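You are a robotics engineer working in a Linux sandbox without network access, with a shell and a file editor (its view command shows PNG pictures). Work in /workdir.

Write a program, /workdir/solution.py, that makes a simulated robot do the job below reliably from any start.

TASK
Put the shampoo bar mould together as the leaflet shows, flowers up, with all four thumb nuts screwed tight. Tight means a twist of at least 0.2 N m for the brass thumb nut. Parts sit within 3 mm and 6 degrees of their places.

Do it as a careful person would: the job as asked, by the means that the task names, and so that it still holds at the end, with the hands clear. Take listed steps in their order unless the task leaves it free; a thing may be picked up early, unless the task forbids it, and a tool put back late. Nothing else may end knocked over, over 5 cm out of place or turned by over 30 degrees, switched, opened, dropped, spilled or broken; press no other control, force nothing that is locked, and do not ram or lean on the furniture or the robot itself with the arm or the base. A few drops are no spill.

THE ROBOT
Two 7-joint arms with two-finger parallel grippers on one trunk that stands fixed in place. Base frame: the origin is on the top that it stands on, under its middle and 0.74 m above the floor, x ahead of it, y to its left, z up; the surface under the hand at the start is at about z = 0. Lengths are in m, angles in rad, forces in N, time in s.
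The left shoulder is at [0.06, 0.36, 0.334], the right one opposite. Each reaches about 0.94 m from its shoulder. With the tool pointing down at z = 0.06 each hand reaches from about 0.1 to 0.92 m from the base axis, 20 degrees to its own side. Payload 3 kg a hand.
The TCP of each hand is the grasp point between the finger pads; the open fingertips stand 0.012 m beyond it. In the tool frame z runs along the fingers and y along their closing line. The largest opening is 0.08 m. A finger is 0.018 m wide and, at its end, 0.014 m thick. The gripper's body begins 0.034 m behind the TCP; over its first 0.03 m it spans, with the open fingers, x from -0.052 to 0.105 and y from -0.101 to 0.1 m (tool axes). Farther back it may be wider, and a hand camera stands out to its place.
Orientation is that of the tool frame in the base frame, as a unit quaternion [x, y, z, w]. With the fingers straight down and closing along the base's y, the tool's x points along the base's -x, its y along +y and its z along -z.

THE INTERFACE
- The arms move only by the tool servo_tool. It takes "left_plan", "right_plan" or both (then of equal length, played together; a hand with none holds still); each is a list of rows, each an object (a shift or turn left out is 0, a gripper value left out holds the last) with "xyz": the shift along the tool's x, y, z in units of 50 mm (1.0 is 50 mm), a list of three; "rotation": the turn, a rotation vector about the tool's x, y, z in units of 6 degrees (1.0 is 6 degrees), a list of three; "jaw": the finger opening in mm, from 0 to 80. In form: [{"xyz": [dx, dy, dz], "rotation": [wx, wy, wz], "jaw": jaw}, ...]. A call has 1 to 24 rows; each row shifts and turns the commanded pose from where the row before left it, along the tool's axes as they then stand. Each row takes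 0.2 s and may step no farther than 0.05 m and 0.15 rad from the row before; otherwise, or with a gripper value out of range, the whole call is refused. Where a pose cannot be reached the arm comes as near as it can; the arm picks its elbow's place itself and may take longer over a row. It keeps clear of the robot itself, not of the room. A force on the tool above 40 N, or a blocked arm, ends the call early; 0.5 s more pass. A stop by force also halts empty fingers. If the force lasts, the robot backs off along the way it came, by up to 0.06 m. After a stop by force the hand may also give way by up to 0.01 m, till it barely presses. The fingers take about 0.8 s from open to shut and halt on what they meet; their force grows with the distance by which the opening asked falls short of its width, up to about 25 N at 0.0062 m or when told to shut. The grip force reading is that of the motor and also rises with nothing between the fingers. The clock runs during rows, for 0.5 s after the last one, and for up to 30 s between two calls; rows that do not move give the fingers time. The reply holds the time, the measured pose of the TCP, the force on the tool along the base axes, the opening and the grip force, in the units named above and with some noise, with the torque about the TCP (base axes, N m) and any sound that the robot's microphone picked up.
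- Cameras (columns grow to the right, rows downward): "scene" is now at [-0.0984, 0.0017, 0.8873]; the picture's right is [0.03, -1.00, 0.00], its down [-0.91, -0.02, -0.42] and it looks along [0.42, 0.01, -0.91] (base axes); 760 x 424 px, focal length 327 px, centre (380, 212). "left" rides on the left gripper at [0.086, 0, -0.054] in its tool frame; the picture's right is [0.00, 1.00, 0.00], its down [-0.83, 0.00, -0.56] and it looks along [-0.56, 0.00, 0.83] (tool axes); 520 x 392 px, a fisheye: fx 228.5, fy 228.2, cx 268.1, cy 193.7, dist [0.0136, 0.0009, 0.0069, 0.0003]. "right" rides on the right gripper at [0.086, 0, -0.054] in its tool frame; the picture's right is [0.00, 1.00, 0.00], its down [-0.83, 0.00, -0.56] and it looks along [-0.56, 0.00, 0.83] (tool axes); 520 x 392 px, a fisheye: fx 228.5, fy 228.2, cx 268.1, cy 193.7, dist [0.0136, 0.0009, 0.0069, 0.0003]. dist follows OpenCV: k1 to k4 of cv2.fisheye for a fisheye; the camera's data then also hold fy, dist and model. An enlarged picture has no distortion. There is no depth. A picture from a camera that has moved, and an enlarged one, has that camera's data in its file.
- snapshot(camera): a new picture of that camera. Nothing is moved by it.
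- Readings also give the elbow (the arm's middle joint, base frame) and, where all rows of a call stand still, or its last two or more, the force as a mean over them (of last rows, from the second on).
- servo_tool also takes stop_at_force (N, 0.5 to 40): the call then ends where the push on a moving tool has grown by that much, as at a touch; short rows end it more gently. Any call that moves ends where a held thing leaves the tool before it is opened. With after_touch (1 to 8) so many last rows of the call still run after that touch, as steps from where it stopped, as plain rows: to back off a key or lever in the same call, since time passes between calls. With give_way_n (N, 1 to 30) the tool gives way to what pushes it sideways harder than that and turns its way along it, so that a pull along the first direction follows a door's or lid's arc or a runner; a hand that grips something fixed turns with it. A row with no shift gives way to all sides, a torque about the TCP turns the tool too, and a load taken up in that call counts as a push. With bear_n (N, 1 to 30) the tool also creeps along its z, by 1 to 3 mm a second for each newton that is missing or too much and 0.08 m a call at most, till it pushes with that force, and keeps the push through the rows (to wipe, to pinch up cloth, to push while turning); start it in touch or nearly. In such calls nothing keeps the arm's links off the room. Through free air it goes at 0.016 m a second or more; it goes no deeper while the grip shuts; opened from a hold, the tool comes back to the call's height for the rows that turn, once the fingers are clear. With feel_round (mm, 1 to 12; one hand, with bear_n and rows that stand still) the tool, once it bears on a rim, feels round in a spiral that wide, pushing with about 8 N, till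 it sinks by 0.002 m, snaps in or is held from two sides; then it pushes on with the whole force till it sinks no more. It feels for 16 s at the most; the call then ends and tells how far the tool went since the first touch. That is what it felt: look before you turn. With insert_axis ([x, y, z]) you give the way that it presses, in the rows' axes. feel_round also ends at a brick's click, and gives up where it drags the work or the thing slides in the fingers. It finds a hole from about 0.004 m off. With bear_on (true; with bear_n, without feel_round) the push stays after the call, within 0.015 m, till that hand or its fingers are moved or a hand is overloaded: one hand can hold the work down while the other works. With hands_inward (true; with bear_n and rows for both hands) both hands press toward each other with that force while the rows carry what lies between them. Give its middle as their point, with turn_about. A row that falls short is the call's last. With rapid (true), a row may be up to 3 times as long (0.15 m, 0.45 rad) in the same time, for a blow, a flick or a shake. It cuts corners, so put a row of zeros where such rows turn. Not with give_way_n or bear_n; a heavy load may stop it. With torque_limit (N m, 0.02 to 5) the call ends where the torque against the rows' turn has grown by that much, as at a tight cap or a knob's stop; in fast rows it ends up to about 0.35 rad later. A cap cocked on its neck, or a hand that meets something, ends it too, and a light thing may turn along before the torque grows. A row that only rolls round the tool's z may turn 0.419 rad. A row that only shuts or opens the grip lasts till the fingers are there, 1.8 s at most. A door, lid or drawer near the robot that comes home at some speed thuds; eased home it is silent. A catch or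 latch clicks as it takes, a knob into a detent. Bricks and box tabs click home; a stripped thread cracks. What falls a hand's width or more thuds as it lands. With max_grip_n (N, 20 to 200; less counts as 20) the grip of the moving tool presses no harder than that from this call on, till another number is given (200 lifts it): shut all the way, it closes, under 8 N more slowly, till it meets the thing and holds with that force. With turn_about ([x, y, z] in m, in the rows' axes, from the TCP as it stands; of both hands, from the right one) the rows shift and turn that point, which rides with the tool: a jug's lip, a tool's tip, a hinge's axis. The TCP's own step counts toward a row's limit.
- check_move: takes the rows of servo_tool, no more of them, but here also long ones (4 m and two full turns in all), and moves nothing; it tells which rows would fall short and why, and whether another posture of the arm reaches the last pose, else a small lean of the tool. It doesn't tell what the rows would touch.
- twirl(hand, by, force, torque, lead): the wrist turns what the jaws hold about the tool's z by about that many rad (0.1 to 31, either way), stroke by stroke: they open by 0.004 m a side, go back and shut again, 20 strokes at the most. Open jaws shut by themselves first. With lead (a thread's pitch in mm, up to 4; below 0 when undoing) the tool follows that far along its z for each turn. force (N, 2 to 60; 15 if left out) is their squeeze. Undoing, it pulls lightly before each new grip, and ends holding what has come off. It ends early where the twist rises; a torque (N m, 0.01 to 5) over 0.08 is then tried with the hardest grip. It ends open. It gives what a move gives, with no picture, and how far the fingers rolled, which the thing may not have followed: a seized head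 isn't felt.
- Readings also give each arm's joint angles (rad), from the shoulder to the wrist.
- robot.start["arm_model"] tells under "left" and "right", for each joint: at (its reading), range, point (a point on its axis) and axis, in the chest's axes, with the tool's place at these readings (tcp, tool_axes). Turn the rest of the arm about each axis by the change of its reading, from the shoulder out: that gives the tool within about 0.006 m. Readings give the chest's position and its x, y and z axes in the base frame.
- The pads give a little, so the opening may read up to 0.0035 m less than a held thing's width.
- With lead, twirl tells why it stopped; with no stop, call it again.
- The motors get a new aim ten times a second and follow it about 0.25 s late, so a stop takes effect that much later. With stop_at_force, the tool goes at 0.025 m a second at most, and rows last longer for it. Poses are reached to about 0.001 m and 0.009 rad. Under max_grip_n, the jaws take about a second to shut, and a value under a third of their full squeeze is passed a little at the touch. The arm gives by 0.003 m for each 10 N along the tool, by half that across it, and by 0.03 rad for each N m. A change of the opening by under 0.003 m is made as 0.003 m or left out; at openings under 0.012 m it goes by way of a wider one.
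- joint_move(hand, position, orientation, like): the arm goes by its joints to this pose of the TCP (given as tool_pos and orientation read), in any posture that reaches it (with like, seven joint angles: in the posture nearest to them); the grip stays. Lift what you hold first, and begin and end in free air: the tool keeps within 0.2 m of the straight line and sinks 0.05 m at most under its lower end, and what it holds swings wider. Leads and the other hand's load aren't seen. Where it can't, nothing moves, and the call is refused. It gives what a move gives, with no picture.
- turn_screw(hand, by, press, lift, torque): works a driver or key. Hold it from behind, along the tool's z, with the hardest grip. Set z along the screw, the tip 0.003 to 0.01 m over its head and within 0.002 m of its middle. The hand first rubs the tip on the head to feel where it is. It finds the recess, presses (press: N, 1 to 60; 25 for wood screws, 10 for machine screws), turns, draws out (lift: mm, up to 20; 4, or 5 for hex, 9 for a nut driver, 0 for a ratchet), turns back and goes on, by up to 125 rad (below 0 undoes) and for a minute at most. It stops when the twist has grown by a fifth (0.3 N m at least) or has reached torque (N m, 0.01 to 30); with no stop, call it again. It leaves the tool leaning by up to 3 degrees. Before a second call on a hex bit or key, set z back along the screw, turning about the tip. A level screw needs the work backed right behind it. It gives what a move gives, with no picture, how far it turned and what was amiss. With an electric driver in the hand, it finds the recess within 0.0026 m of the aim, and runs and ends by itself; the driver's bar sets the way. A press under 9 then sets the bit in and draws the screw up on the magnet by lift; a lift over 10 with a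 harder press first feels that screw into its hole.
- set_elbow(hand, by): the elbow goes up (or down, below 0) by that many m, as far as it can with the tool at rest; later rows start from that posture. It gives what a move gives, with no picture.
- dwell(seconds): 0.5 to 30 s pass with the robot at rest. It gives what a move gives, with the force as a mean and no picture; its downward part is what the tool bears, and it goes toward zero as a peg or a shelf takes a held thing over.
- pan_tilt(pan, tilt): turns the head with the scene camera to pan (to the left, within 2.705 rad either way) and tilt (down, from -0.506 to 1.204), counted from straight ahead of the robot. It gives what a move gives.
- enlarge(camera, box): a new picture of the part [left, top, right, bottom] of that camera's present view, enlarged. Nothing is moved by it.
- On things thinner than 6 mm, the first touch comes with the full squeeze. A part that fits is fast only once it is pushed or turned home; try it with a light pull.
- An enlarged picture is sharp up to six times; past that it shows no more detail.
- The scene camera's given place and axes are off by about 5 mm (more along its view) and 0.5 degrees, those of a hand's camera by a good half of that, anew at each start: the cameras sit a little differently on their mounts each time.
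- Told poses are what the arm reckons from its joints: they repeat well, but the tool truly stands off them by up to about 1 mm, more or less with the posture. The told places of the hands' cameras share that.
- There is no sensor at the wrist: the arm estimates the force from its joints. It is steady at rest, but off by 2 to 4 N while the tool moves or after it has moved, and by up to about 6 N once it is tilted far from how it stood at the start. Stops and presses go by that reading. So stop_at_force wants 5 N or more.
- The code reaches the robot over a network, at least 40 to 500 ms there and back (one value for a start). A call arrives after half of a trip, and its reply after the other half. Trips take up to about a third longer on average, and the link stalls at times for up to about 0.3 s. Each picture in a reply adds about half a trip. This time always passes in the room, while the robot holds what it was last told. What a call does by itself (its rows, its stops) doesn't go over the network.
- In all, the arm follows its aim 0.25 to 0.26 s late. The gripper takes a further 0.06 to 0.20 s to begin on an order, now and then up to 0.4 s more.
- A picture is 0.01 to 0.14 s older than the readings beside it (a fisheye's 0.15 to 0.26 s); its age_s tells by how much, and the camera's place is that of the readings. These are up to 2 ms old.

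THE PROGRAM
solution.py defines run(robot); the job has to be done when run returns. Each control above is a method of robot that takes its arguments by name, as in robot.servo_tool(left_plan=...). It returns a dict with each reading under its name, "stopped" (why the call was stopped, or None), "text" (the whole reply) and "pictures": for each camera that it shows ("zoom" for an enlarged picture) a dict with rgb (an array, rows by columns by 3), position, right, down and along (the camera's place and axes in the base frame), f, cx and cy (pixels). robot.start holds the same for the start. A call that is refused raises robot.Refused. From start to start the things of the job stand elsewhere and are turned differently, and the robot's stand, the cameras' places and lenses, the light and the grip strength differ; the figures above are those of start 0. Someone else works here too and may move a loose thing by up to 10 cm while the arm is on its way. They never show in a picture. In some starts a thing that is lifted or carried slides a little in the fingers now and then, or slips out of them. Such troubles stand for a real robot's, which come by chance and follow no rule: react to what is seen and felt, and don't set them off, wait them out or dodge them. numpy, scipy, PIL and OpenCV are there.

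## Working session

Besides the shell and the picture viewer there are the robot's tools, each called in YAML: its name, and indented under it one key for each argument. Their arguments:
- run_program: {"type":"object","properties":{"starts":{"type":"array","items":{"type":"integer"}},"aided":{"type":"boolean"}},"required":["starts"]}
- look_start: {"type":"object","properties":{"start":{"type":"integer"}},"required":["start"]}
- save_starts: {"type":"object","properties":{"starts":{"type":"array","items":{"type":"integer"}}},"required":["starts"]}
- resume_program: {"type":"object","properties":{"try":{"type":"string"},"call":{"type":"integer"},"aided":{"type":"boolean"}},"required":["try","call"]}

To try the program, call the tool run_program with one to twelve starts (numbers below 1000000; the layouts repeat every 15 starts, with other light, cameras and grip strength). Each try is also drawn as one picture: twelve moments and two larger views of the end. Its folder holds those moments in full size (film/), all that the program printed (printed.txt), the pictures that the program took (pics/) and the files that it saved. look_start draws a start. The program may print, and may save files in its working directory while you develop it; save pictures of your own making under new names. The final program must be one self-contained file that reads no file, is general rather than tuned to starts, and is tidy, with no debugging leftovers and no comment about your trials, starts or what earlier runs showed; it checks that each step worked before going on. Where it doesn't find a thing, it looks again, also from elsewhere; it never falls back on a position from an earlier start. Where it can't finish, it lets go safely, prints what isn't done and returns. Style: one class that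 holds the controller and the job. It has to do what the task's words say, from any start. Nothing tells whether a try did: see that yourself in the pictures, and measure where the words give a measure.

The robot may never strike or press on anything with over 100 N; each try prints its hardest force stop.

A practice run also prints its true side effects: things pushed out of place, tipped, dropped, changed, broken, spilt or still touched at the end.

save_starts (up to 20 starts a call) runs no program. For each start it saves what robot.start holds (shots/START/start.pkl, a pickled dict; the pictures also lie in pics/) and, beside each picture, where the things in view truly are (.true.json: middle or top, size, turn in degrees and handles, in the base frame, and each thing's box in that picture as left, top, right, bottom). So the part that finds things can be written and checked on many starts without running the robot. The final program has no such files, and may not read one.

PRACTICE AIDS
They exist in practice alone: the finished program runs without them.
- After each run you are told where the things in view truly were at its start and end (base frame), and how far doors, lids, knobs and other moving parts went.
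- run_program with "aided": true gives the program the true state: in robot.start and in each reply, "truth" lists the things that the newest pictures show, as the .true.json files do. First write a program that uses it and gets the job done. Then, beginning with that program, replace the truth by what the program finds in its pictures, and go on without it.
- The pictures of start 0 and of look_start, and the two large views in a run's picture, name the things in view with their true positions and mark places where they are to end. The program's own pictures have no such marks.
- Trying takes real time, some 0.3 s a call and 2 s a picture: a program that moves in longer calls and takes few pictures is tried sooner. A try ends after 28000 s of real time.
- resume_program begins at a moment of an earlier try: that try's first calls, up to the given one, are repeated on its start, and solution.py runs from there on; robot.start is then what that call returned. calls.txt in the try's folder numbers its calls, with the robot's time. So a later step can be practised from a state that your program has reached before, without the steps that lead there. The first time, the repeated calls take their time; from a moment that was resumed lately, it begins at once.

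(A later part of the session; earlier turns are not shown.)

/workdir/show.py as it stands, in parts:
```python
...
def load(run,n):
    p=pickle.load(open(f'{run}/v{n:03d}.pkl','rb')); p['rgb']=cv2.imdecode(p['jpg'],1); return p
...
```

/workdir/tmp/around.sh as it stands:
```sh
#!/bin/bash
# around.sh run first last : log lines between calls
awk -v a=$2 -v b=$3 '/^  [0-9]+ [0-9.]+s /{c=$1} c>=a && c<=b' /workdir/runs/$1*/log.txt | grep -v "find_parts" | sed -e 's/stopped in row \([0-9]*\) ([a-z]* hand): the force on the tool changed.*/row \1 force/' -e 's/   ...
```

```bash
cd /workdir; for r in "019_start136 66 72" "019_start136 346 395" ; do echo "== $r"; W=230 tmp/around.sh $r | grep -v find_base; done
```

```text
== 019_start136 66 72
 66 101.9s joint r [ 533.8 -386. 599. 2.5 4.5 8.7] w 62.3 F [ 0.5 -0.1 -0.3] T [0.0, 0.05, 0.03] 
 67 104.2s joint l [ 427.8 -147.5 209.1 -0.1 -0.1 -0.3] w 80.1 F [-0.1 0.1 -1. ] T [0.07, 0.15, 0.03] 
 68 105.8s servo l [ 427.5 -147.9 85.5 -0.1 -0. -0.3] w 60.9 F [0.3 0.3 0.2] T [-0.02, 0.1, -0.05] 
 fit#83 v29 measure_loose flower plate [ 427.3 -148.5 8.7 0.1 0.2 0. ] d [-0.2 -0.3 0.5 0. 0.2 0.3] sup 0.99 sure 0.98 n 169 truth-est [ 0.7 0.5 -0.5] yaw -0.1 tilt 0
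 fit#84 v29 measure_loose clamp bar [ 307.4 -150.6 7.5 90.2 -0.1 0.1] d [-0.7 0.2 -0.7 0.1 -0.1 0.4] sup 0.95 sure 0.93 n 231 truth-est [0.6 0.6 0.5] yaw -0.2 tilt 0
 fit#85 v29 measure_loose short divider [ 427.5 -205.3 8.1 0.2 -0.1 -0.3] d [ 0.2 1.3 -0.1 -0.3 -0.1 0.3] sup 0.81 sure 0.65 n 120 truth-est [0.6 0.3 0.4] yaw -0.2 tilt 0
 fit#86 v29 measure_loose short divider [ 427.5 -205.4 8.1 0.2 -0.1 -0.3] d [ 0. -0. -0. -0. -0. 0.] sup 0.81 sure 0.64 n 120 truth-est [0.5 0.3 0.4] yaw -0.2 tilt 0
 70 107.7s servo l [ 427.3 -148.3 50.2 -0.1 0.1 -0.3] w 52.8 F [ 1. -0.6 -1.1] T [0.2, 0.17, -0.03] 
 fit#87 v30 measure_loose flower plate [ 429.1 -152.4 8.1 0.4 -0.1 0. ] d [ 1.8 -3.9 -0.1 0. -0.1 0.4] sup 0.46 sure 0.29 n 176 truth-est [-5.1 61.4 0.1] yaw -0.4 tilt 0
 fit#88 v30 measure_loose flower plate [ 429.2 -152.4 8.1 0.4 -0.1 0. ] d [ 0. -0. -0. 0. 0. 0.] sup 0.46 sure 0.29 n 176 truth-est [-5.2 61.4 0.1] yaw -0.4 tilt 0
MISHAP the flower plate isn't where it was [([0.258, 0.11, 0.033], -84.0, 0), ([0.424, -0.091, 0.013], 0.0, 0)]
 72 109.5s servo l [ 427.4 -148.5 210.2 -0.1 -0. -0.3] w 52.8 F [-1.2 0.8 -0.9] T [-0.09, -0.09, -0.13] 
== 019_start136 346 395
 346 475.0s servo l [379.3 504.4 50. 6.8 -0.2 -0. ] w 33.9 F [-1.1 0.3 -0.9] T [0.16, -0.12, 0.16] 
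 fit#341 v116 measure_loose clamp bar [379.3 504.8 7.7 7. -0.1 0. ] d [-0.1 -0.1 -0.5 0. -0.1 0.1] sup 0.93 sure 0.94 n 180 truth-est [-0.3 0.2 0.3] yaw -0.0 tilt 0
 fit#342 v116 measure_loose clamp bar [379.5 503.6 7.9 7. -0.1 -6.6] d [ 0.2 0.9 0.1 15.3 -2.8 0.2] sup 0.94 sure 0.94 n 240 truth-est [-0.4 0.7 0.2] yaw -0.0 tilt 0
 348 476.4s servo l [379.1 508.2 50. 7.1 0.1 -6.5] w 33.9 F [-0.4 -0.3 -0.9] T [-0.03, 0.01, -0.12] 
 fit#343 v117 measure_loose clamp bar [379.4 504.8 8. 7.1 -0. 0. ] d [ 0.1 0.6 -0.2 0. -0. 0.1] sup 0.94 sure 0.94 n 183 truth-est [-0.4 0.2 0. ] yaw -0.1 tilt 0
 fit#344 v117 measure_loose clamp bar [379.8 502.4 8.2 7.1 -0.1 -12.8] d [ 0.4 0.4 0.3 9. -2.9 0.4] sup 0.94 sure 0.95 n 258 truth-est [-0.6 1.3 -0. ] yaw -0.1 tilt 0
 350 477.8s servo l [378.5 511.8 49.3 7.1 -0.3 -12.7] w 33.9 F [-0.4 0.5 -0.5] T [-0.16, -0.02, -0.08] 
 fit#345 v118 measure_loose clamp bar [379.5 504.6 7.6 7.1 -0.1 -0. ] d [-0. 0.9 -0.6 -0. -0.1 -0. ] sup 0.88 sure 0.84 n 191 truth-est [-0.5 0.4 0.4] yaw -0.1 tilt 0
 fit#346 v118 measure_loose clamp bar [380.1 500.8 7.4 7.4 -0.9 -20.1] d [ 0.5 -0.7 -0.4 1.6 -3.6 0.8] sup 0.86 sure 0.86 n 184 truth-est [-0.8 2.1 1. ] yaw -0.4 tilt 0
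 352 479.4s servo l [378. 515.2 47.2 7.4 -0.9 -20.3] w 33.9 F [-0.5 0.5 0.2] T [-0.17, -0.14, -0.09] 
MISHAP the clamp bar doesn't stay in its place [([0.379, 0.505, 0.014], 7.0, 0), ([0.274, 0.212, 0.08], -173.0, 0)]
 353 480.9s servo l [377.7 515.2 209.8 7.4 -1. -20. ] w 33.9 F [-0.8 0.8 -0.9] T [-0.13, -0.01, -0.25] 
 354 484.7s joint l [533.4 386.7 598.2 -2.3 4.4 -8.8] w 33.9 F [-0.4 -0.2 -1.2] T [0.13, 0.1, -0.18] 
SURVEY missing []
 thumb nut [ 272.3 -325.9 0. 0. -0.1 -0.1] truth-est [ 0.7 1.9 -0. ] yaw 1.0 tilt 0
 thumb nut [ 230.4 -156.6 8.2 0. -0. 0. ] truth-est [ 0.6 1.6 -0.2] yaw -76.0 tilt 0
 thumb nut [ 163. -177.1 0. -0. -0. -0. ] truth-est [ 1. 1.1 -0. ] yaw 29.0 tilt 0
 clamp bar [380.4 504.7 6.7 6.7 -0.5 -0.2] truth-est [-1.4 0.3 1.3] yaw 0.3 tilt 0
 thumb nut [ 95.4 -16.4 0.1 0. 0. 0. ] truth-est [ 1.6 -2.6 -0.1] yaw -63.0 tilt 0
TAKE clamp bar [380.4 504.7 6.7 6.7 -0.5 -0.2] left grip [ 0. 0. 17. 180. 0. 0.] roll 0 cost 2.3 open 34/34 drop 0.0 goal [ 295.7 12.2 74.2 -173.8 -0.1 0.3]
 360 494.8s joint l [ 379.8 504.8 210. -173.1 0.7 -0.1] w 33.9 F [-0.2 -0.4 0.7] T [0.21, 0.01, 0.03] 
 361 496.4s servo l [ 379.2 504.5 83.4 -173.2 0.6 -0.1] w 42.0 F [-1.2 0.1 -0.1] T [0.08, -0.06, -0.09] 
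 fit#363 v123 measure_loose clamp bar [379.9 505.5 8. 7.1 -0.4 0. ] d [-0.4 0.8 -0.2 0. -0.4 0.4] sup 0.93 sure 0.85 n 180 truth-est [-0.8 -0.5 -0. ] yaw -0.1 tilt 0
 fit#364 v123 measure_loose clamp bar [380.1 502.6 7.8 7. -0.3 -17.2] d [-0.2 0.2 -0. 5.1 -2.9 0.7] sup 0.83 sure 0.80 n 112 truth-est [-0.9 0.6 0.5] yaw -0.0 tilt 0
 363 498.3s servo l [ 379.1 505.8 50.2 -173.1 0.7 -0.1] w 33.9 F [-0.3 -0.6 -1. ] T [-0.05, 0.03, 0.14] 
 fit#365 v124 measure_loose clamp bar [379.7 505.3 7.8 7.1 -0.3 -0. ] d [-0.1 -0.1 -0.4 -0. -0.3 0. ] sup 0.93 sure 0.88 n 182 truth-est [-0.7 -0.3 0.2] yaw -0.1 tilt 0
 fit#366 v124 measure_loose clamp bar [379.9 504.1 8. 7.1 -0.4 -6.6] d [ 0.2 0.8 0.2 15. -3.1 0.2] sup 0.95 sure 0.88 n 258 truth-est [-0.8 0.2 0. ] yaw -0.1 tilt 0
TAKE clamp bar [379.9 504.1 8. 7.1 -0.4 -6.6] left grip [ 0. 0. 17. 0. 0. 0.] roll 0 cost 2.9 open 34/34 drop 0.0 goal [295.7 12.2 74.2 6.2 0.1 -0.3]
 365 500.5s servo l [ 379.4 504.9 210.1 -173.1 0.8 0. ] w 33.9 F [-1.6 0.4 -0.8] T [0.07, -0.14, -0.12] 
 366 505.3s joint l [378.4 512.4 210. 6.9 -0.2 -6.4] w 33.9 F [-1.4 -0.5 -1.7] T [0.11, -0.08, 0.01] 
 367 506.9s servo l [378. 513.1 84.2 7.3 -0.5 -6.5] w 42.0 F [-0.8 0.1 -1.2] T [0.02, -0.04, 0.08] 
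 fit#367 v125 measure_loose clamp bar [379.4 504.8 8. 7. 0.2 0. ] d [-0.4 0.1 -0.2 0. 0.2 -0.1] sup 0.95 sure 0.96 n 126 truth-est [-0.4 0.2 -0. ] yaw -0.0 tilt 0
 fit#368 v125 measure_loose clamp bar [379.7 501.8 8. 7.3 0.4 -18. ] d [-0.1 -0.7 0.2 3.6 -2.3 0.5] sup 0.87 sure 0.89 n 112 truth-est [-0.5 1.3 0.3] yaw -0.3 tilt 0
 369 508.8s servo l [379.7 504.5 50.3 6.9 0.5 0.1] w 33.9 F [ 0.6 0.2 -1.3] T [-0.05, 0.17, 0.07] 
 fit#369 v126 measure_loose clamp bar [379.2 504.8 7.7 7.1 -0.1 0. ] d [-0.3 -0. -0.5 0. -0.1 0.1] sup 0.93 sure 0.94 n 180 truth-est [-0.2 0.2 0.3] yaw -0.1 tilt 0
 fit#370 v126 measure_loose clamp bar [379.4 503.5 7.7 7. -0.2 -6.5] d [ 0.1 1. -0.1 15.4 -2.9 0.2] sup 0.95 sure 0.95 n 255 truth-est [-0.3 0.8 0.3] yaw -0.0 tilt 0
 371 510.2s servo l [379.2 508.5 48.9 6.9 -0.1 -6.3] w 33.9 F [-0.7 -0.2 -1.5] T [0.03, -0.16, -0.01] 
 fit#371 v127 measure_loose clamp bar [379.4 504.8 7.9 7.1 -0. -0.1] d [ 0.2 0.6 -0.3 -0.1 -0. 0.1] sup 0.94 sure 0.94 n 257 truth-est [-0.4 0.2 0.1] yaw -0.1 tilt 0
 fit#372 v127 measure_loose clamp bar [379.7 502.3 8.1 7.1 -0.1 -13.3] d [ 0.5 0.3 0.3 8.5 -2.8 0.4] sup 0.95 sure 0.96 n 257 truth-est [-0.6 1.3 0.1] yaw -0.1 tilt 0
 373 511.7s servo l [378.3 512.2 48.4 7.4 -0.1 -13.2] w 33.9 F [-0.4 -0.4 -0.9] T [0.14, -0.01, -0.11] 
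 fit#373 v128 measure_loose clamp bar [379.4 504.8 7.6 7.1 -0.1 -0.1] d [ 0. 1.1 -0.6 -0.1 -0.1 0. ] sup 0.93 sure 0.92 n 197 truth-est [-0.4 0.2 0.4] yaw -0.1 tilt 0
 fit#374 v128 measure_loose clamp bar [379.9 501.2 8. 7.4 -0.1 -19.2] d [ 0.3 -0.3 0.2 2.5 -2.8 0.7] sup 0.85 sure 0.85 n 139 truth-est [-0.6 1.9 0.3] yaw -0.4 tilt 0
 375 513.2s servo l [379.3 505.2 49.6 7.2 -0.1 -0. ] w 33.9 F [-0.7 -0.3 -1. ] T [0.04, 0.04, -0.03] 
MISHAP the clamp bar doesn't stay in its place [([0.379, 0.505, 0.014], 7.0, 0), ([0.274, 0.212, 0.08], -173.0, 0)]
 376 514.7s servo l [379.8 504.5 210.3 7.2 -0.2 -0. ] w 33.9 F [-1. -0.3 -1.3] T [0.0, 0.04, -0.22] 
 377 517.7s joint l [533.4 386.5 598.1 -2.2 4.5 -8.9] w 33.9 F [-0.4 1.1 -0.6] T [-0.09, 0.12, -0.05] 
SURVEY missing []
 thumb nut [ 230.4 -156.5 8.2 0. -0. 0. ] truth-est [ 0.6 1.5 -0.2] yaw -76.0 tilt 0
 thumb nut [ 272.4 -325.9 0. -0. -0. -0.1] truth-est [ 0.6 1.9 -0. ] yaw 1.0 tilt 0
 thumb nut [ 163. -177.1 0. -0. -0. -0. ] truth-est [ 1. 1.1 -0. ] yaw 29.0 tilt 0
 clamp bar [379.6 503.9 8.1 6.9 -0.2 0.1] truth-est [-0.6 1.1 -0.1] yaw 0.1 tilt 0
 thumb nut [ 95.4 -16.4 0.1 0. 0. 0. ] truth-est [ 1.6 -2.6 -0.1] yaw -63.0 tilt 0
TAKE clamp bar [379.6 503.9 8.1 6.9 -0.2 0.1] left grip [ 0. 0. 17. 0. 0. 0.] roll 0 cost 2.2 open 34/34 drop 0.0 goal [295.7 12.2 74.2 6.2 0.1 -0.4]
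 383 525.3s joint l [379.1 504.5 209.8 6.8 -0.2 -0.1] w 33.9 F [ 0.7 1.2 -1.9] T [0.08, 0.05, 0.15] 
 384 527.0s servo l [378.8 503.6 85.1 6.7 -0.2 -0.1] w 42.0 F [-1.3 0.7 -1.3] T [-0.03, -0.05, 0.05] 
 fit#391 v133 measure_loose clamp bar [379. 505. 7.8 7.1 0.1 -0. ] d [-0.5 1.1 -0.4 -0. 0.1 0.2] sup 0.93 sure 0.93 n 179 truth-est [0. 0. 0.2] yaw -0.1 tilt 0
 fit#392 v133 measure_loose clamp bar [379.1 502.2 9.2 7.1 1.4 -14.5] d [-0.4 0.6 1.4 7.5 -1.3 0.5] sup 0.78 sure 0.79 n 193 truth-est [-0.1 1.3 -1.1] yaw -0.1 tilt 0
 386 528.8s servo l [378.8 504.5 49.7 7.3 -0.1 -0.1] w 33.9 F [ 0.1 0.6 -1. ] T [0.01, 0.13, 0.05] 
 fit#393 v134 measure_loose clamp bar [379.2 504.7 7.7 7. -0. -0. ] d [ 0.2 -0.3 -0.5 -0. -0. -0. ] sup 0.93 sure 0.93 n 179 truth-est [-0.2 0.3 0.3] yaw -0.0 tilt 0
 fit#394 v134 measure_loose clamp bar [379.4 503.5 7.7 7. -0.1 -6.5] d [ 0.5 0.7 -0.1 15.2 -2.8 0.1] sup 0.95 sure 0.95 n 255 truth-est [-0.3 0.8 0.3] yaw 0.0 tilt 0
 388 530.2s servo l [379. 507.5 49.4 7.1 0.1 -6.7] w 33.9 F [-1.1 -0.3 0. ] T [-0.02, -0.09, 0.04] 
 fit#395 v135 measure_loose clamp bar [379.3 504.7 7.8 7.1 -0. 0. ] d [ 0.1 0.5 -0.4 0. -0. 0.1] sup 0.93 sure 0.93 n 182 truth-est [-0.3 0.3 0.2] yaw -0.1 tilt 0
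 fit#396 v135 measure_loose clamp bar [379.7 502.3 7.9 7.1 -0.1 -12.6] d [ 0.4 0.3 0.1 9.2 -2.8 0.4] sup 0.94 sure 0.94 n 257 truth-est [-0.5 1.4 0.2] yaw -0.1 tilt 0
 390 531.6s servo l [379. 511.5 49.1 6.9 -0. -12.7] w 33.9 F [-0.1 -0.2 -0.6] T [-0.01, 0.05, -0.15] 
 fit#397 v136 measure_loose clamp bar [379.5 504.8 7.6 7.1 -0.1 0. ] d [ 0.1 1.2 -0.6 0. -0.1 0. ] sup 0.89 sure 0.86 n 185 truth-est [-0.5 0.2 0.4] yaw -0.1 tilt 0
 fit#398 v136 measure_loose clamp bar [380.1 500.9 7.4 7.4 -0.8 -20.4] d [ 0.6 -0.5 -0.4 1.2 -3.5 0.8] sup 0.89 sure 0.90 n 183 truth-est [-0.8 2. 0.9] yaw -0.4 tilt 0
 392 533.2s servo l [377.4 514.7 46.7 7.6 -0.8 -20.4] w 33.9 F [ 0.1 1.2 -1. ] T [-0.24, 0.12, 0.05] 
MISHAP the clamp bar doesn't stay in its place [([0.379, 0.505, 0.014], 7.0, 0), ([0.274, 0.212, 0.08], -173.0, 0)]
 393 534.8s servo l [377.3 514.9 209.6 7.6 -0.7 -20.3] w 33.9 F [-0.9 -0.3 -0.4] T [0.02, 0.07, -0.1] 
 394 538.6s joint l [534. 387.1 598.1 -2.4 4.6 -8.9] w 33.9 F [ 0.7 0.3 -0.6] T [0.0, 0.18, -0.27] 
SURVEY missing []
 thumb nut [ 272.3 -326. 0. -0. -0. -0.1] truth-est [ 0.8 2. -0. ] yaw 1.0 tilt 0
 thumb nut [ 230.4 -156.5 8.2 0. -0. 0. ] truth-est [ 0.6 1.5 -0.2] yaw -76.0 tilt 0
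 thumb nut [ 163. -177.1 0. -0. -0. -0. ] truth-est [ 1. 1.1 -0. ] yaw 29.0 tilt 0
 clamp bar [380.4 504.7 6.7 6.7 -0.5 -0.2] truth-est [-1.4 0.3 1.3] yaw 0.3 tilt 0
 thumb nut [ 95.4 -16.4 0.1 0. 0. 0. ] truth-est [ 1.6 -2.6 -0.1] yaw -63.0 tilt 0
TAKE clamp bar [380.4 504.7 6.7 6.7 -0.5 -0.2] left grip [ 0. 0. 17. 0. 0. 0.] roll 0 cost 2.3 open 34/34 drop 0.0 goal [295.7 12.2 74.2 6.3 0.1 -0.3]
```

```bash
cd /workdir; for r in "019_start139 216 250" "019_start141 180 202" "019_start144 198 210"; do echo "== $r"; W=215 tmp/around.sh $r | grep -v "find_base\|^ thumb nut"; done
```

```text
== 019_start139 216 250
 217 306.6s servo l [ 341.3 62.5 209.5 -106.9 0. 0. ] w 17.9 F [-0.8 1.2 -0.1] T [0.03, -0.12, 0.0] 
 218 308.5s joint l [ 308.6 -176.9 209.7 -90. 0.1 -0.2] w 17.9 F [-0.9 2.1 0. ] T [-0.5, 0.0, -0.13] 
 219 310.3s servo l [ 308.4 -175.9 87. -90. 0. -0.3] w 42.2 F [ 1.4 -0.1 0.3] T [-0.26, 0.03, -0.07] 
 fit#159 v69 measure_loose clamp bar [ 307.7 -149.4 7.7 90. 0.1 -0. ] d [ 0. 0.7 -0.5 -0. 0.1 -0.1] sup 1.00 sure 1.00 n 195 truth-est [ 0.3 -0.6 0.3] yaw -0.0 tilt 0
 fit#160 v69 measure_loose thumb nut [ 261.6 -104.7 8.3 -0. 0.1 -0. ] d [ 0.5 0.9 0.1 -0. 0.1 0. ] sup 0.76 sure 0.72 n 51 truth-est [ 0.4 -0.3 -0.3] yaw -40.0 tilt 0
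 221 312.2s servo l [ 308. -175.8 51.8 -90. 0.1 0.1] w 33.8 F [1.3 0.4 1.1] T [-0.42, 0.19, -0.06] 
 fit#161 v70 measure_loose clamp bar [ 307.8 -149.3 7.6 90. 0.2 -0. ] d [ 0.1 -0.1 -0.6 -0. 0.2 -0. ] sup 0.99 sure 1.00 n 179 truth-est [ 0.2 -0.7 0.4] yaw 0.0 tilt 0
 223 314.2s servo l [ 307.7 -176.8 27.2 -90. -0.2 0.1] w 33.8 F [ 1.1 -0.1 1.9] T [-0.13, 0.25, -0.13] {saf: 8} 
 224 315.5s servo l [ 307.8 -176.7 27.3 -90. -0.2 0.1] w 19.4 F [0.1 1.8 6. ] T [-0.1, 0.24, -0.1] 
 225 316.8s servo l [ 307.5 -176.3 42.4 -90. -0.2 0.1] w 19.4 F [ 2.3 -0.1 -1.3] T [-0.1, 0.24, -0.12] {saf: 15} 
 226 317.9s servo l [ 307.2 -176. 87. -90. -0.2 0.1] w 19.4 F [ 1.5 0.4 -2.6] T [-0.17, 0.13, -0.12] 
 227 319.2s servo l [ 307.2 -176.2 209.8 -90. -0.4 0.1] w 19.4 F [ 1.8 1.7 -1. ] T [-0.45, 0.26, -0.15] 
 228 321.6s joint l [ 220.2 100. 209.6 -106.8 0.2 0.1] w 19.4 F [-0.9 0.8 -1.4] T [-0.34, 0.01, 0.03] 
 fit#162 v71 measure_base base [324.1 96.5 8.3 -16.6 -0. 0.1] d [-0.1 -0.1 0.1 0.1 -0.1 0.1] sup 0.89 sure 0.88 n 683 truth-est [ 1. -0.4 -0.3] yaw -0.4 tilt 0
 fit#163 v71 measure_held clamp bar [227.9 126. 190.3 73. -0.5 -0.1] d [ 0.1 -0.2 -0.2 -0. 0.4 0.1] sup 0.84 sure 0.84 n 138 truth-est [0.1 0.1 0.7] yaw -0.0 tilt 1
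 fit#164 v71 measure_held clamp bar [227.9 126. 190.4 73. -0.6 -0.1] d [ 0.1 -0.2 -0.2 -0. 0.5 0.1] sup 0.84 sure 0.84 n 138 truth-est [0.1 0.1 0.6] yaw -0.0 tilt 1
MISHAP the clamp bar can't be fitted as it is held [([0.329, 0.499, 0.014], -166.0, 0), ([0.228, 0.126, 0.197], -107.0, 1)]
 230 325.6s joint l [533.8 386.9 598.5 -2.3 4.5 -8.7] w 19.4 F [-0.8 -0.3 -1.1] T [-0.4, -0.08, -0.08] 
SURVEY missing []
 clamp bar [329.8 499.9 8.1 13.3 -0.2 0.2] truth-est [-0.8 -0.9 -0.1] yaw 0.7 tilt 0
 236 333.4s joint l [384.4 310. 209.9 -0.2 -0.3 -0.2] w 19.4 F [ 1.8 0.5 -1.4] T [-0.23, 0.21, -0.08] 
 237 335.1s servo l [385. 310. 67.8 -0.2 -0.3 -0.2] w 19.4 F [ 2.8 0.3 -0.5] T [-0.23, 0.42, 0.07] 
 fit#172 v76 measure_held clamp bar [358. 309.9 47.4 179.7 0.6 0.2] d [ 0.1 -0.1 0.8 -0. -0.4 0.1] sup 0.86 sure 0.88 n 140 truth-est [0.1 0.1 1.6] yaw 0.3 tilt 0
 fit#173 v76 measure_held clamp bar [358. 309.9 47.3 179.7 0.6 0.3] d [ 0.1 -0.1 0.8 -0. -0.4 0.1] sup 0.87 sure 0.88 n 140 truth-est [0.1 0.1 1.7] yaw 0.3 tilt 0
 239 336.6s servo l [385.2 310. 40.5 -0.1 0.6 0.1] w 19.4 F [ 1.5 0.9 -0.5] T [-0.26, -0.08, 0.16] 
 240 338.1s servo l [385. 309.7 28. -0.1 0.6 0.1] w 19.4 F [1.1 1.1 0.5] T [-0.28, -0.11, 0.09] {saf: 6} 
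 241 339.2s servo l [385.1 309.7 28. -0.1 0.6 0.1] w 34.2 F [1. 1. 1.5] T [-0.26, -0.08, 0.09] 
 242 340.7s servo l [384.5 309.7 88.4 -0.1 0.6 0.1] w 34.2 F [ 1. 0.6 -1.5] T [-0.32, 0.2, -0.02] 
TAKE clamp bar [357.8 309.4 8.2 179.9 0. 0. ] right grip [ 0. 0. 17. 0. 0. 0.] roll 0 cost 3.7 open 34/34 drop 0.0 goal [229. 125.5 73.1 72.9 -0.1 -0.4]
 243 343.6s servo l [384.7 309.3 209.7 -0.1 0.5 -0. ] w 34.2 F [ 2. -1.2 -0.6] T [0.03, 0.24, 0.11] 
 244 346.8s joint l [533.1 386.8 598.2 -2.5 4.4 -9.1] w 34.2 F [1.6 0.6 0.9] T [-0.32, 0.24, -0.06] 
 245 350.3s joint r [357.6 309.4 209.8 180. 0. 0.2] w 25.8 F [ 0. -0.9 1.1] T [0.13, -0.04, -0.16] 
 246 352.0s servo r [357.1 309.3 84.9 180. -0.1 0.2] w 42.2 F [ 1.1 0.8 -0.5] T [-0.1, 0.08, 0.0] 
 fit#174 v77 measure_loose clamp bar [358.1 309.8 7.9 179.5 0. -0. ] d [-0.4 -0.3 -0.3 -0. 0. -0.4] sup 0.96 sure 0.95 n 181 truth-est [-0.1 0.2 0.1] yaw 0.5 tilt 0
 248 353.9s servo r [358. 309. 49.7 179.5 -0.1 0.2] w 33.8 F [ 0.2 -1.5 0.7] T [0.06, 0.05, -0.09] 
 fit#175 v78 measure_loose clamp bar [358.2 303.4 8.2 179.3 0. -0. ] d [-0.1 6.3 -0. -0. 0. -0.2] sup 0.07 sure 0.06 n 184 truth-est [20.8 90.6 -0.2] yaw 0.7 tilt 0
MISHAP the clamp bar isn't where it was [([0.329, 0.499, 0.014], -166.0, 0), ([0.379, 0.394, 0.014], 0.0, 0)]
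 250 355.7s servo r [357.9 309.5 209.7 179.5 0. 0. ] w 33.8 F [-0.9 -0.8 -1.5] T [0.24, 0.05, 0.01] 
== 019_start141 180 202
 181 246.7s servo l [290.8 125.9 129.5 166.6 -0.2 -0.1] w 3.0 F [-1.1 0. -1.7] T [-0.11, -0.2, 0.05] 
 182 247.7s servo l [290.9 125.8 129.8 166.6 -0.2 -0.1] w 3.0 F [-0.9 -0.1 -1.5] T [-0.12, -0.19, 0.0] 
 fit#142 v58 measure_base base [290.4 124.8 8. -13.2 0.1 -0.1] d [-0.2 0.1 -0.2 -0. 0.1 0. ] sup 0.71 sure 0.71 n 1096 truth-est [-0.5 -0.8 0.1] yaw 0.2 tilt 0
 fit#143 v58 measure_held long divider [291. 126.3 80.3 -13.3 0. -0.2] d [ 0.1 -0.3 -0.3 -0.4 0.1 -0.1] sup 0.94 sure 0.92 n 98 truth-est [ 0. -0.3 -0.2] yaw 0.3 tilt 0
 fit#144 v58 measure_held long divider [291. 126.3 80.5 -13.3 0. -0.2] d [ 0.1 -0.3 -0.5 -0.4 0.1 -0.1] sup 0.94 sure 0.92 n 100 truth-est [-0. -0.3 -0.4] yaw 0.3 tilt 0
 184 249.0s servo l [290. 125.1 126.4 166.6 -0.2 -0.1] w 3.0 F [-0.8 0.3 -0.4] T [0.04, -0.18, -0.04] 
 185 251.8s servo l [290.5 124.3 87.8 166.6 -0.1 -0.1] w 3.0 F [-0.1 0.4 -1.7] T [-0.06, -0.03, 0.02] {saf: 9} STOP row 11 force
 fit#145 v59 measure_base base [290.7 124.8 8.6 -13.3 0.1 -0.1] d [ 0.2 0. 0.4 -0. 0.1 -0. ] sup 0.76 sure 0.74 n 879 truth-est [-0.7 -0.8 -0.5] yaw 0.3 tilt 0
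 fit#146 v59 measure_held long divider [290.7 124.6 38.4 -13.3 -0.3 -0.2] d [ 0.3 -0.2 -0.4 -0.4 0.4 -0.2] sup 0.96 sure 0.92 n 94 truth-est [-0.7 0.3 -0.3] yaw 0.3 tilt 1
 fit#147 v59 measure_held long divider [292.3 124.3 37.6 -13.3 -2.3 -0.2] d [ 1.9 -0.2 0.4 -0.4 2.5 -0.1] sup 0.96 sure 0.93 n 94 truth-est [-1.4 0.5 0.6] yaw 0.3 tilt 1
 187 253.8s servo l [289.6 125.2 129.5 166.6 -0.2 -0.1] w 3.0 F [-0.6 0.7 -0.7] T [0.02, -0.07, -0.01] 
 188 254.9s servo l [291. 125.2 130.2 166.6 -0.2 -0.1] w 3.0 F [ 0.4 0.5 -1.4] T [0.0, -0.02, -0.01] 
 fit#148 v60 measure_base base [290.2 124.7 8. -13.2 0. -0.1] d [-0.4 -0.1 -0.2 -0.1 0. 0. ] sup 0.69 sure 0.67 n 1098 truth-est [-0.2 -0.7 0.1] yaw 0.2 tilt 0
 fit#149 v60 measure_held long divider [291.1 125.7 80.8 -13.3 -0. -0.2] d [ 0.1 -0.3 -0.4 -0.4 0.2 -0.2] sup 0.94 sure 0.91 n 98 truth-est [-0.1 -0.7 0.3] yaw 0.3 tilt 0
 fit#150 v60 measure_held long divider [291.2 125.7 81. -13.3 -0.1 -0.2] d [ 0.2 -0.3 -0.6 -0.4 0.2 -0.2] sup 0.94 sure 0.91 n 98 truth-est [-0.1 -0.7 0.1] yaw 0.3 tilt 0
 190 256.1s servo l [290.9 124.3 126.4 166.6 -0.2 -0.1] w 3.0 F [-0.2 -0.2 -1. ] T [0.1, -0.09, 0.08] 
 191 258.8s servo l [291.7 124.3 87.4 166.6 -0.2 -0.1] w 3.0 F [-1.1 -1.1 -0.5] T [-0.04, -0.16, 0.02] {saf: 9} STOP row 10 force
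 fit#151 v61 measure_base base [290.6 124.7 8.3 -13.3 0.1 -0. ] d [ 0.4 0. 0.1 0. 0.1 -0. ] sup 0.72 sure 0.69 n 873 truth-est [-0.7 -0.7 -0.2] yaw 0.3 tilt 0
 fit#152 v61 measure_held long divider [292. 124.6 38. -13.2 -0.3 -0.2] d [ 0.3 -0.2 -0.4 -0.4 0.4 -0.2] sup 0.96 sure 0.91 n 93 truth-est [-0.9 0.3 0.1] yaw 0.2 tilt 1
 fit#153 v61 measure_held long divider [293.6 124.2 37.1 -13.3 -2.4 -0.2] d [ 1.9 -0.2 0.5 -0.4 2.5 -0.2] sup 0.95 sure 0.89 n 95 truth-est [-1.7 0.5 1. ] yaw 0.3 tilt 1
 193 260.8s servo l [291.6 124.9 129.4 166.6 -0.2 -0.1] w 3.0 F [-0.5 0.1 0.2] T [-0.02, -0.17, 0.0] 
 194 261.8s servo l [290.8 124.5 130.6 166.6 -0.4 -0.3] w 3.0 F [1. 0.2 1.3] T [-0.02, -0.01, 0.02] 
 fit#154 v62 measure_base base [290.4 124.8 8. -13.3 0.1 -0.1] d [-0.2 0. -0.2 -0.1 0.1 -0.1] sup 0.67 sure 0.66 n 1108 truth-est [-0.5 -0.8 0. ] yaw 0.3 tilt 0
 fit#155 v62 measure_held long divider [290.8 125.1 81.3 -13.3 0.1 -0. ] d [ 0.2 -0.2 -0.5 -0.4 0.3 -0.2] sup 0.95 sure 0.93 n 95 truth-est [-0.8 -0.1 -0.2] yaw 0.3 tilt 1
 fit#156 v62 measure_held long divider [291. 125. 81.4 -13.3 -0.2 -0. ] d [ 0.5 -0.2 -0.6 -0.4 0.6 -0.2] sup 0.95 sure 0.93 n 95 truth-est [-1. -0. -0.3] yaw 0.3 tilt 1
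 196 263.0s servo l [289.7 126. 126.5 166.6 -0.5 -0.4] w 3.0 F [-0.9 1.3 0.3] T [0.01, -0.16, 0.02] 
 197 265.8s servo l [290.3 125. 87.2 166.4 -0.4 -0.2] w 3.0 F [-1.2 -3.8 0.4] T [0.12, -0.04, 0.15] {saf: 9} STOP row 11 force
 fit#157 v63 measure_base base [290.6 124.8 8.3 -13.3 0.1 -0.1] d [ 0.2 0. 0.1 -0. 0.1 0. ] sup 0.73 sure 0.72 n 864 truth-est [-0.7 -0.8 -0.3] yaw 0.3 tilt 0
 fit#158 v63 measure_held long divider [290.4 125.5 38. -13.3 -0.1 -0.1] d [ 0.4 -0.2 -0.6 -0.4 0.6 -0.2] sup 0.96 sure 0.92 n 94 truth-est [-0.4 -0.5 0.1] yaw 0.3 tilt 0
 fit#159 v63 measure_held long divider [291.7 125.2 37.7 -13.3 -1.7 -0.1] d [ 1.6 -0.2 -0.3 -0.4 2.1 -0.2] sup 0.95 sure 0.89 n 94 truth-est [-1. -0.4 0.4] yaw 0.3 tilt 0
 199 267.8s servo l [289.7 126.8 129.4 166.6 -0.5 -0.3] w 3.0 F [ 1. 0.9 -1.5] T [-0.14, 0.0, -0.03] 
MISHAP the long divider doesn't go in [([0.29, 0.125, 0.061], 167.0, 0)]
 200 268.9s servo l [289.8 126.5 209.6 166.6 -0.5 -0.3] w 3.0 F [ 0.1 -0.2 -0.6] T [0.04, -0.13, 0.03] 
 201 273.2s joint l [533. 387. 598.7 -2.6 4.3 -8.6] w 3.0 F [ 1. 1.3 -0.3] T [-0.16, 0.0, 0.06] 
SURVEY missing []
 clamp bar [ 307.2 -151.4 8.2 90. 0.2 -0.4] truth-est [ 0.9 1.4 -0.2] yaw 0.0 tilt 0
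 short divider [ 427.8 -206.8 8.2 -0. -0. -0.4] truth-est [0.2 1.7 0.3] yaw 0.0 tilt 0
 short divider [ 427.8 -254. 8.2 -0.1 0. -0.2] truth-est [0.2 1.9 0.3] yaw 0.1 tilt 0
 clamp bar [435. 517.7 4.5 0.4 0.4 -25.4] truth-est [1. 0.7 0. ] yaw -0.4 tilt 25
== 019_start144 198 210
 198 339.4s servo l [314.9 172.5 211.1 0.5 -0.6 -0.2] w 26.0 F [-0.5 0.4 -0.3] T [0.13, -0.18, -0.16] 
 199 342.6s joint l [486.2 124.7 210.2 -90. 0.1 6.6] w 26.0 F [-1.2 0.6 1.3] T [-0.11, 0.0, 0.14] 
 200 344.3s servo l [485.9 124.7 117.5 -89.8 0.1 6.6] w 26.0 F [-0.2 -0.2 1.7] T [0.08, -0.11, 0.21] 
 fit#192 v66 measure_loose long divider [493.1 110. 8.1 90.2 0.1 -0. ] d [-0.6 0.2 -0.1 -0. 0.1 0.1] sup 0.79 sure 0.63 n 95 truth-est [-0.1 -0. -0. ] yaw -0.2 tilt 0
 fit#193 v66 measure_loose long divider [493.1 109.9 8.1 90.2 0.1 -0. ] d [-0.1 -0. -0. -0. 0. 0. ] sup 0.80 sure 0.65 n 95 truth-est [-0.1 0.1 0. ] yaw -0.2 tilt 0
 fit#194 v66 measure_loose short divider [494.4 71.6 8.2 90.4 0. -0. ] d [-0. 1.9 -0. -0. 0. 0.3] sup 0.97 sure 0.09 n 2 truth-est [ -66.4 -276.6 0.3] yaw 89.6 tilt 0
 202 346.6s servo l [490.4 124. 83.1 -89.8 0.2 6. ] w 18.1 F [-0.3 -0.3 2.4] T [0.07, 0.22, 0.08] 
 fit#195 v67 measure_loose long divider [493. 109.8 8. 90.3 0.1 0.1] d [-0.1 0.1 -0.2 0.1 0.1 0. ] sup 0.88 sure 0.75 n 112 truth-est [-0. 0.1 0.1] yaw -0.3 tilt 0
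 204 349.3s servo l [492.9 123.5 57.7 -89.8 0.2 6. ] w 18.1 F [0.3 0.4 1.6] T [0.06, 0.12, 0.32] {saf: 8} 
 205 350.8s servo l [492.2 123.5 57.8 -90. 0.2 5.8] w 3.4 F [-1.4 0.9 2. ] T [-0.04, 0.35, 0.26] 
 206 352.4s servo l [491.7 124.3 73.2 -89.9 0.1 6.1] w 3.2 F [-0.5 -1.2 0. ] T [0.24, 0.03, -0.07] {saf: 15} 
 207 353.9s servo l [486.6 123.8 117.6 -89.9 0.2 6. ] w 0.0 F [-0.7 -0.8 -1.5] T [0.06, 0.02, -0.14] STOP stopped in row 2 (left hand): the held thing left the tool; the commanded pose is now the measured one
MISHAP the hand was held up on its way [([0.493, 0.11, 0.031], -90.0, 0)]
 208 355.2s servo l [486.7 123.8 117.5 -89.9 0.2 6. ] w 6.1 F [-0.7 -0.8 -1.5] T [0.05, 0.02, -0.14] 
 209 356.7s servo l [486.3 124. 210.4 -89.9 0.1 6.1] w 6.1 F [0. 1.4 1. ] T [-0.05, 0.07, -0.04] 
 210 359.6s joint l [533.6 387.8 598.3 -2.3 4.5 -8.7] w 6.1 F [0.9 0. 0.5] T [0.13, 0.02, -0.04] 
SURVEY missing []
 clamp bar [354.9 515.5 7.3 51.4 4.4 -3.6] truth-est [ 1.1 -0.1 -0.3] yaw -0.4 tilt 6
 clamp bar [ 307.9 -150.2 8. 90.2 -0.1 0.3] truth-est [ 0.1 0.2 -0. ] yaw -0.2 tilt 0
 long divider [493.4 113.8 8.2 90.1 -0. -0.7] truth-est [-0.1 -0.8 -0.1] yaw -0.1 tilt 0
 short divider [ 428.5 -205.2 8.2 0. -0. -0.3] truth-est [-0.5 0.1 0.3] yaw -0.0 tilt 0
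 short divider [496.3 71.6 8.2 90.1 0.1 -0. ] truth-est [ -68.3 -276.6 0.3] yaw 89.9 tilt 0
TAKE long divider [493.4 113.8 8.2 90.1 -0. -0.7] right grip [ 0. 0. 49.8 0. 0. 0. ] roll 6 cost 7.8 open 18/18 drop 0.0 goal [ 315.8 115. 27.7 -179.3 0.3 -0.1]
```

```bash
cd /workdir; for f in $(grep -l "left the tool" runs/*/log.txt); do echo "== $f"; grep -n -A1 "left the tool" $f | cut -c1-330 | head -4; n=$(grep -n "left the tool" $f | head -1 | cut -d: -f1); tail -n +$n $f | grep -m1 -A16 "^SURVEY" | grep -i "plate\|SURVEY" | cut -c1-150; done
```

```text
== runs/013_start13/log.txt
54:  44 69.8s servo l [ 427.7 -148.2   41.2   -0.1   -0.1   -0.1] w 30.7 F [-0.6  0.2  0.6] T [-0.14, -0.16, -0.03] {'stop_at_force': 15} STOP stopped in row 4 (left hand): the held thing left the tool; the commanded pose is now the measured one
55-MISHAP the hand was held up on its way [('flower plate', [0.302, 0.096, 0.033], 154.0, 0), ('flower plate', [0.428, -0.148, 0.013], 0.0, 0)]
== runs/018_start124/log.txt
123:  69 112.1s servo r [ 513.8 -161.5   85.1   -4.6   -0.1    0.2] w 5.7 F [-0.3  0.3 -1.8] T [0.06, -0.1, -0.01]  STOP stopped in row 2 (right hand): the held thing left the tool; the commanded pose is now the measured one
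124-MISHAP the hand was held up on its way [([0.317, 0.07, 0.033], -17.0, 0), ([0.473, -0.157, 0.013], -5.0, 0)]
SURVEY missing []
      flower plate [ 478.3 -160.2    8.2  174.     0.2    0. ] truth-est [-0.3  2.2 -0. ] yaw 0.0 tilt 0
TAKE flower plate [ 478.3 -160.2    8.2  174.     0.2    0. ] right grip [-42.   0.  17.   0.   0.   0.] roll 0 cost 10.5 open 62/62 drop 6.0 goal [33
== runs/018_start126/log.txt
116:  60 90.0s joint l [387.6  -4.2 242.3 -90.3   0.1   0.4] w 0.4 F [ 0.1 -0.3 -1. ] T [0.05, 0.07, -0.14] {'unlike': [0.03, 0.48, 0.08, -0.56, -0.01, 0.07, 1.92]} STOP stopped (left hand): the held thing left the tool; the commanded pose is now the measured one
117:      | stopped (left hand): the held thing left the tool; the commanded pose is now the measured one
118-MISHAP the arm was held up on its way [([0.284, 0.098, 0.033], 166.0, 0), ([0.428, -0.148, 0.013], 0.0, 0)]
SURVEY missing []
      flower plate [464.8  -6.9   8.4  94.    0.2  -0.3] truth-est [ 0.3  0.9 -0.2] yaw -0.0 tilt 0
TAKE flower plate [464.8  -6.9   8.4  94.    0.2  -0.3] right grip [ 0.   0.  19.5  0.   0.   0. ] roll 0 cost 12.4 open 62/62 drop 3.5 goal [296.  15
== runs/019_start135/log.txt
132:  64 119.1s joint l [ 366.    42.5  232.2 -129.4    0.3    0.3] w 4.6 F [ 0.2 -0.3 -0.7] T [0.05, -0.03, -0.02] {'unlike': [0.02, 0.26, 0.05, -0.32, 0.0, 0.05, 1.18]} STOP stopped (left hand): the held thing left the tool; the commanded pose is now the measured one
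133:      | heard: thud / stopped (left hand): the held thing left the tool; the commanded pose is now the measured one
134-MISHAP the arm was held up on its way [([0.3, 0.078, 0.033], 167.0, 0), ([0.428, -0.148, 0.013], 0.0, 0)]
SURVEY missing ['flower plate']
MISHAP no flower plate is found that can be taken [([0.301, 0.078, 0.033], 167.0, 0), ([0.395, 0.047, 0.038], -145.0, 14)]
== runs/019_start144/log.txt
372:  207 353.9s servo l [486.6 123.8 117.6 -89.9   0.2   6. ] w 0.0 F [-0.7 -0.8 -1.5] T [0.06, 0.02, -0.14]  STOP stopped in row 2 (left hand): the held thing left the tool; the commanded pose is now the measured one
373-MISHAP the hand was held up on its way [([0.493, 0.11, 0.031], -90.0, 0)]
SURVEY missing []
== runs/019_start149/log.txt
82:  38 74.1s joint r [357.1  71.9 211.   50.9  -0.4  -0.5] w 0.0 F [0.4 1.3 1.1] T [-0.16, 0.16, 0.01] {'unlike': [-0.09, -0.04, 0.01, 0.05, -0.01, -0.02, -0.65]} STOP stopped (right hand): the held thing left the tool; the commanded pose is now the measured one
83:      | heard: thud / stopped (right hand): the held thing left the tool; the commanded pose is now the measured one
84-MISHAP the arm was held up on its way [([0.428, -0.07, 0.013], 0.0, 0), ([0.428, -0.148, 0.013], 0.0, 0)]
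--
SURVEY missing ['flower plate']
      flower plate [ 427.8 -148.5    8.3    0.1   -0.5    0. ] truth-est [ 0.3  0.5 -0.1] yaw -0.1 tilt 0
TAKE flower plate [ 427.8 -148.5    8.3    0.1   -0.5    0. ] left grip [ 0.  0. 17.  0.  0.  0.] roll 0 cost 6.4 open 53/62 drop 0.0 goal [ 328.7  10
```

```bash
cd /workdir; ls runs/019_start135 | grep -v "^v[0-9]\|^state" ; ls runs/019_start135/film; python - <<'E'
import json,glob
f=sorted(glob.glob('/workdir/shots/0/**/*scene*.true.json',recursive=True))[0]
for x in json.load(open(f)): print(x)
E
```

```text
calls.txt
film
film.png
fits.pkl
log.txt
pics
printed.txt
solution.py
00_0s.png
01_22s.png
02_42s.png
03_75s.png
04_102s.png
05_124s.png
06_154s.png
07_193s.png
08_238s.png
09_295s.png
10_352s.png
11_409s.png
time_s
things
```

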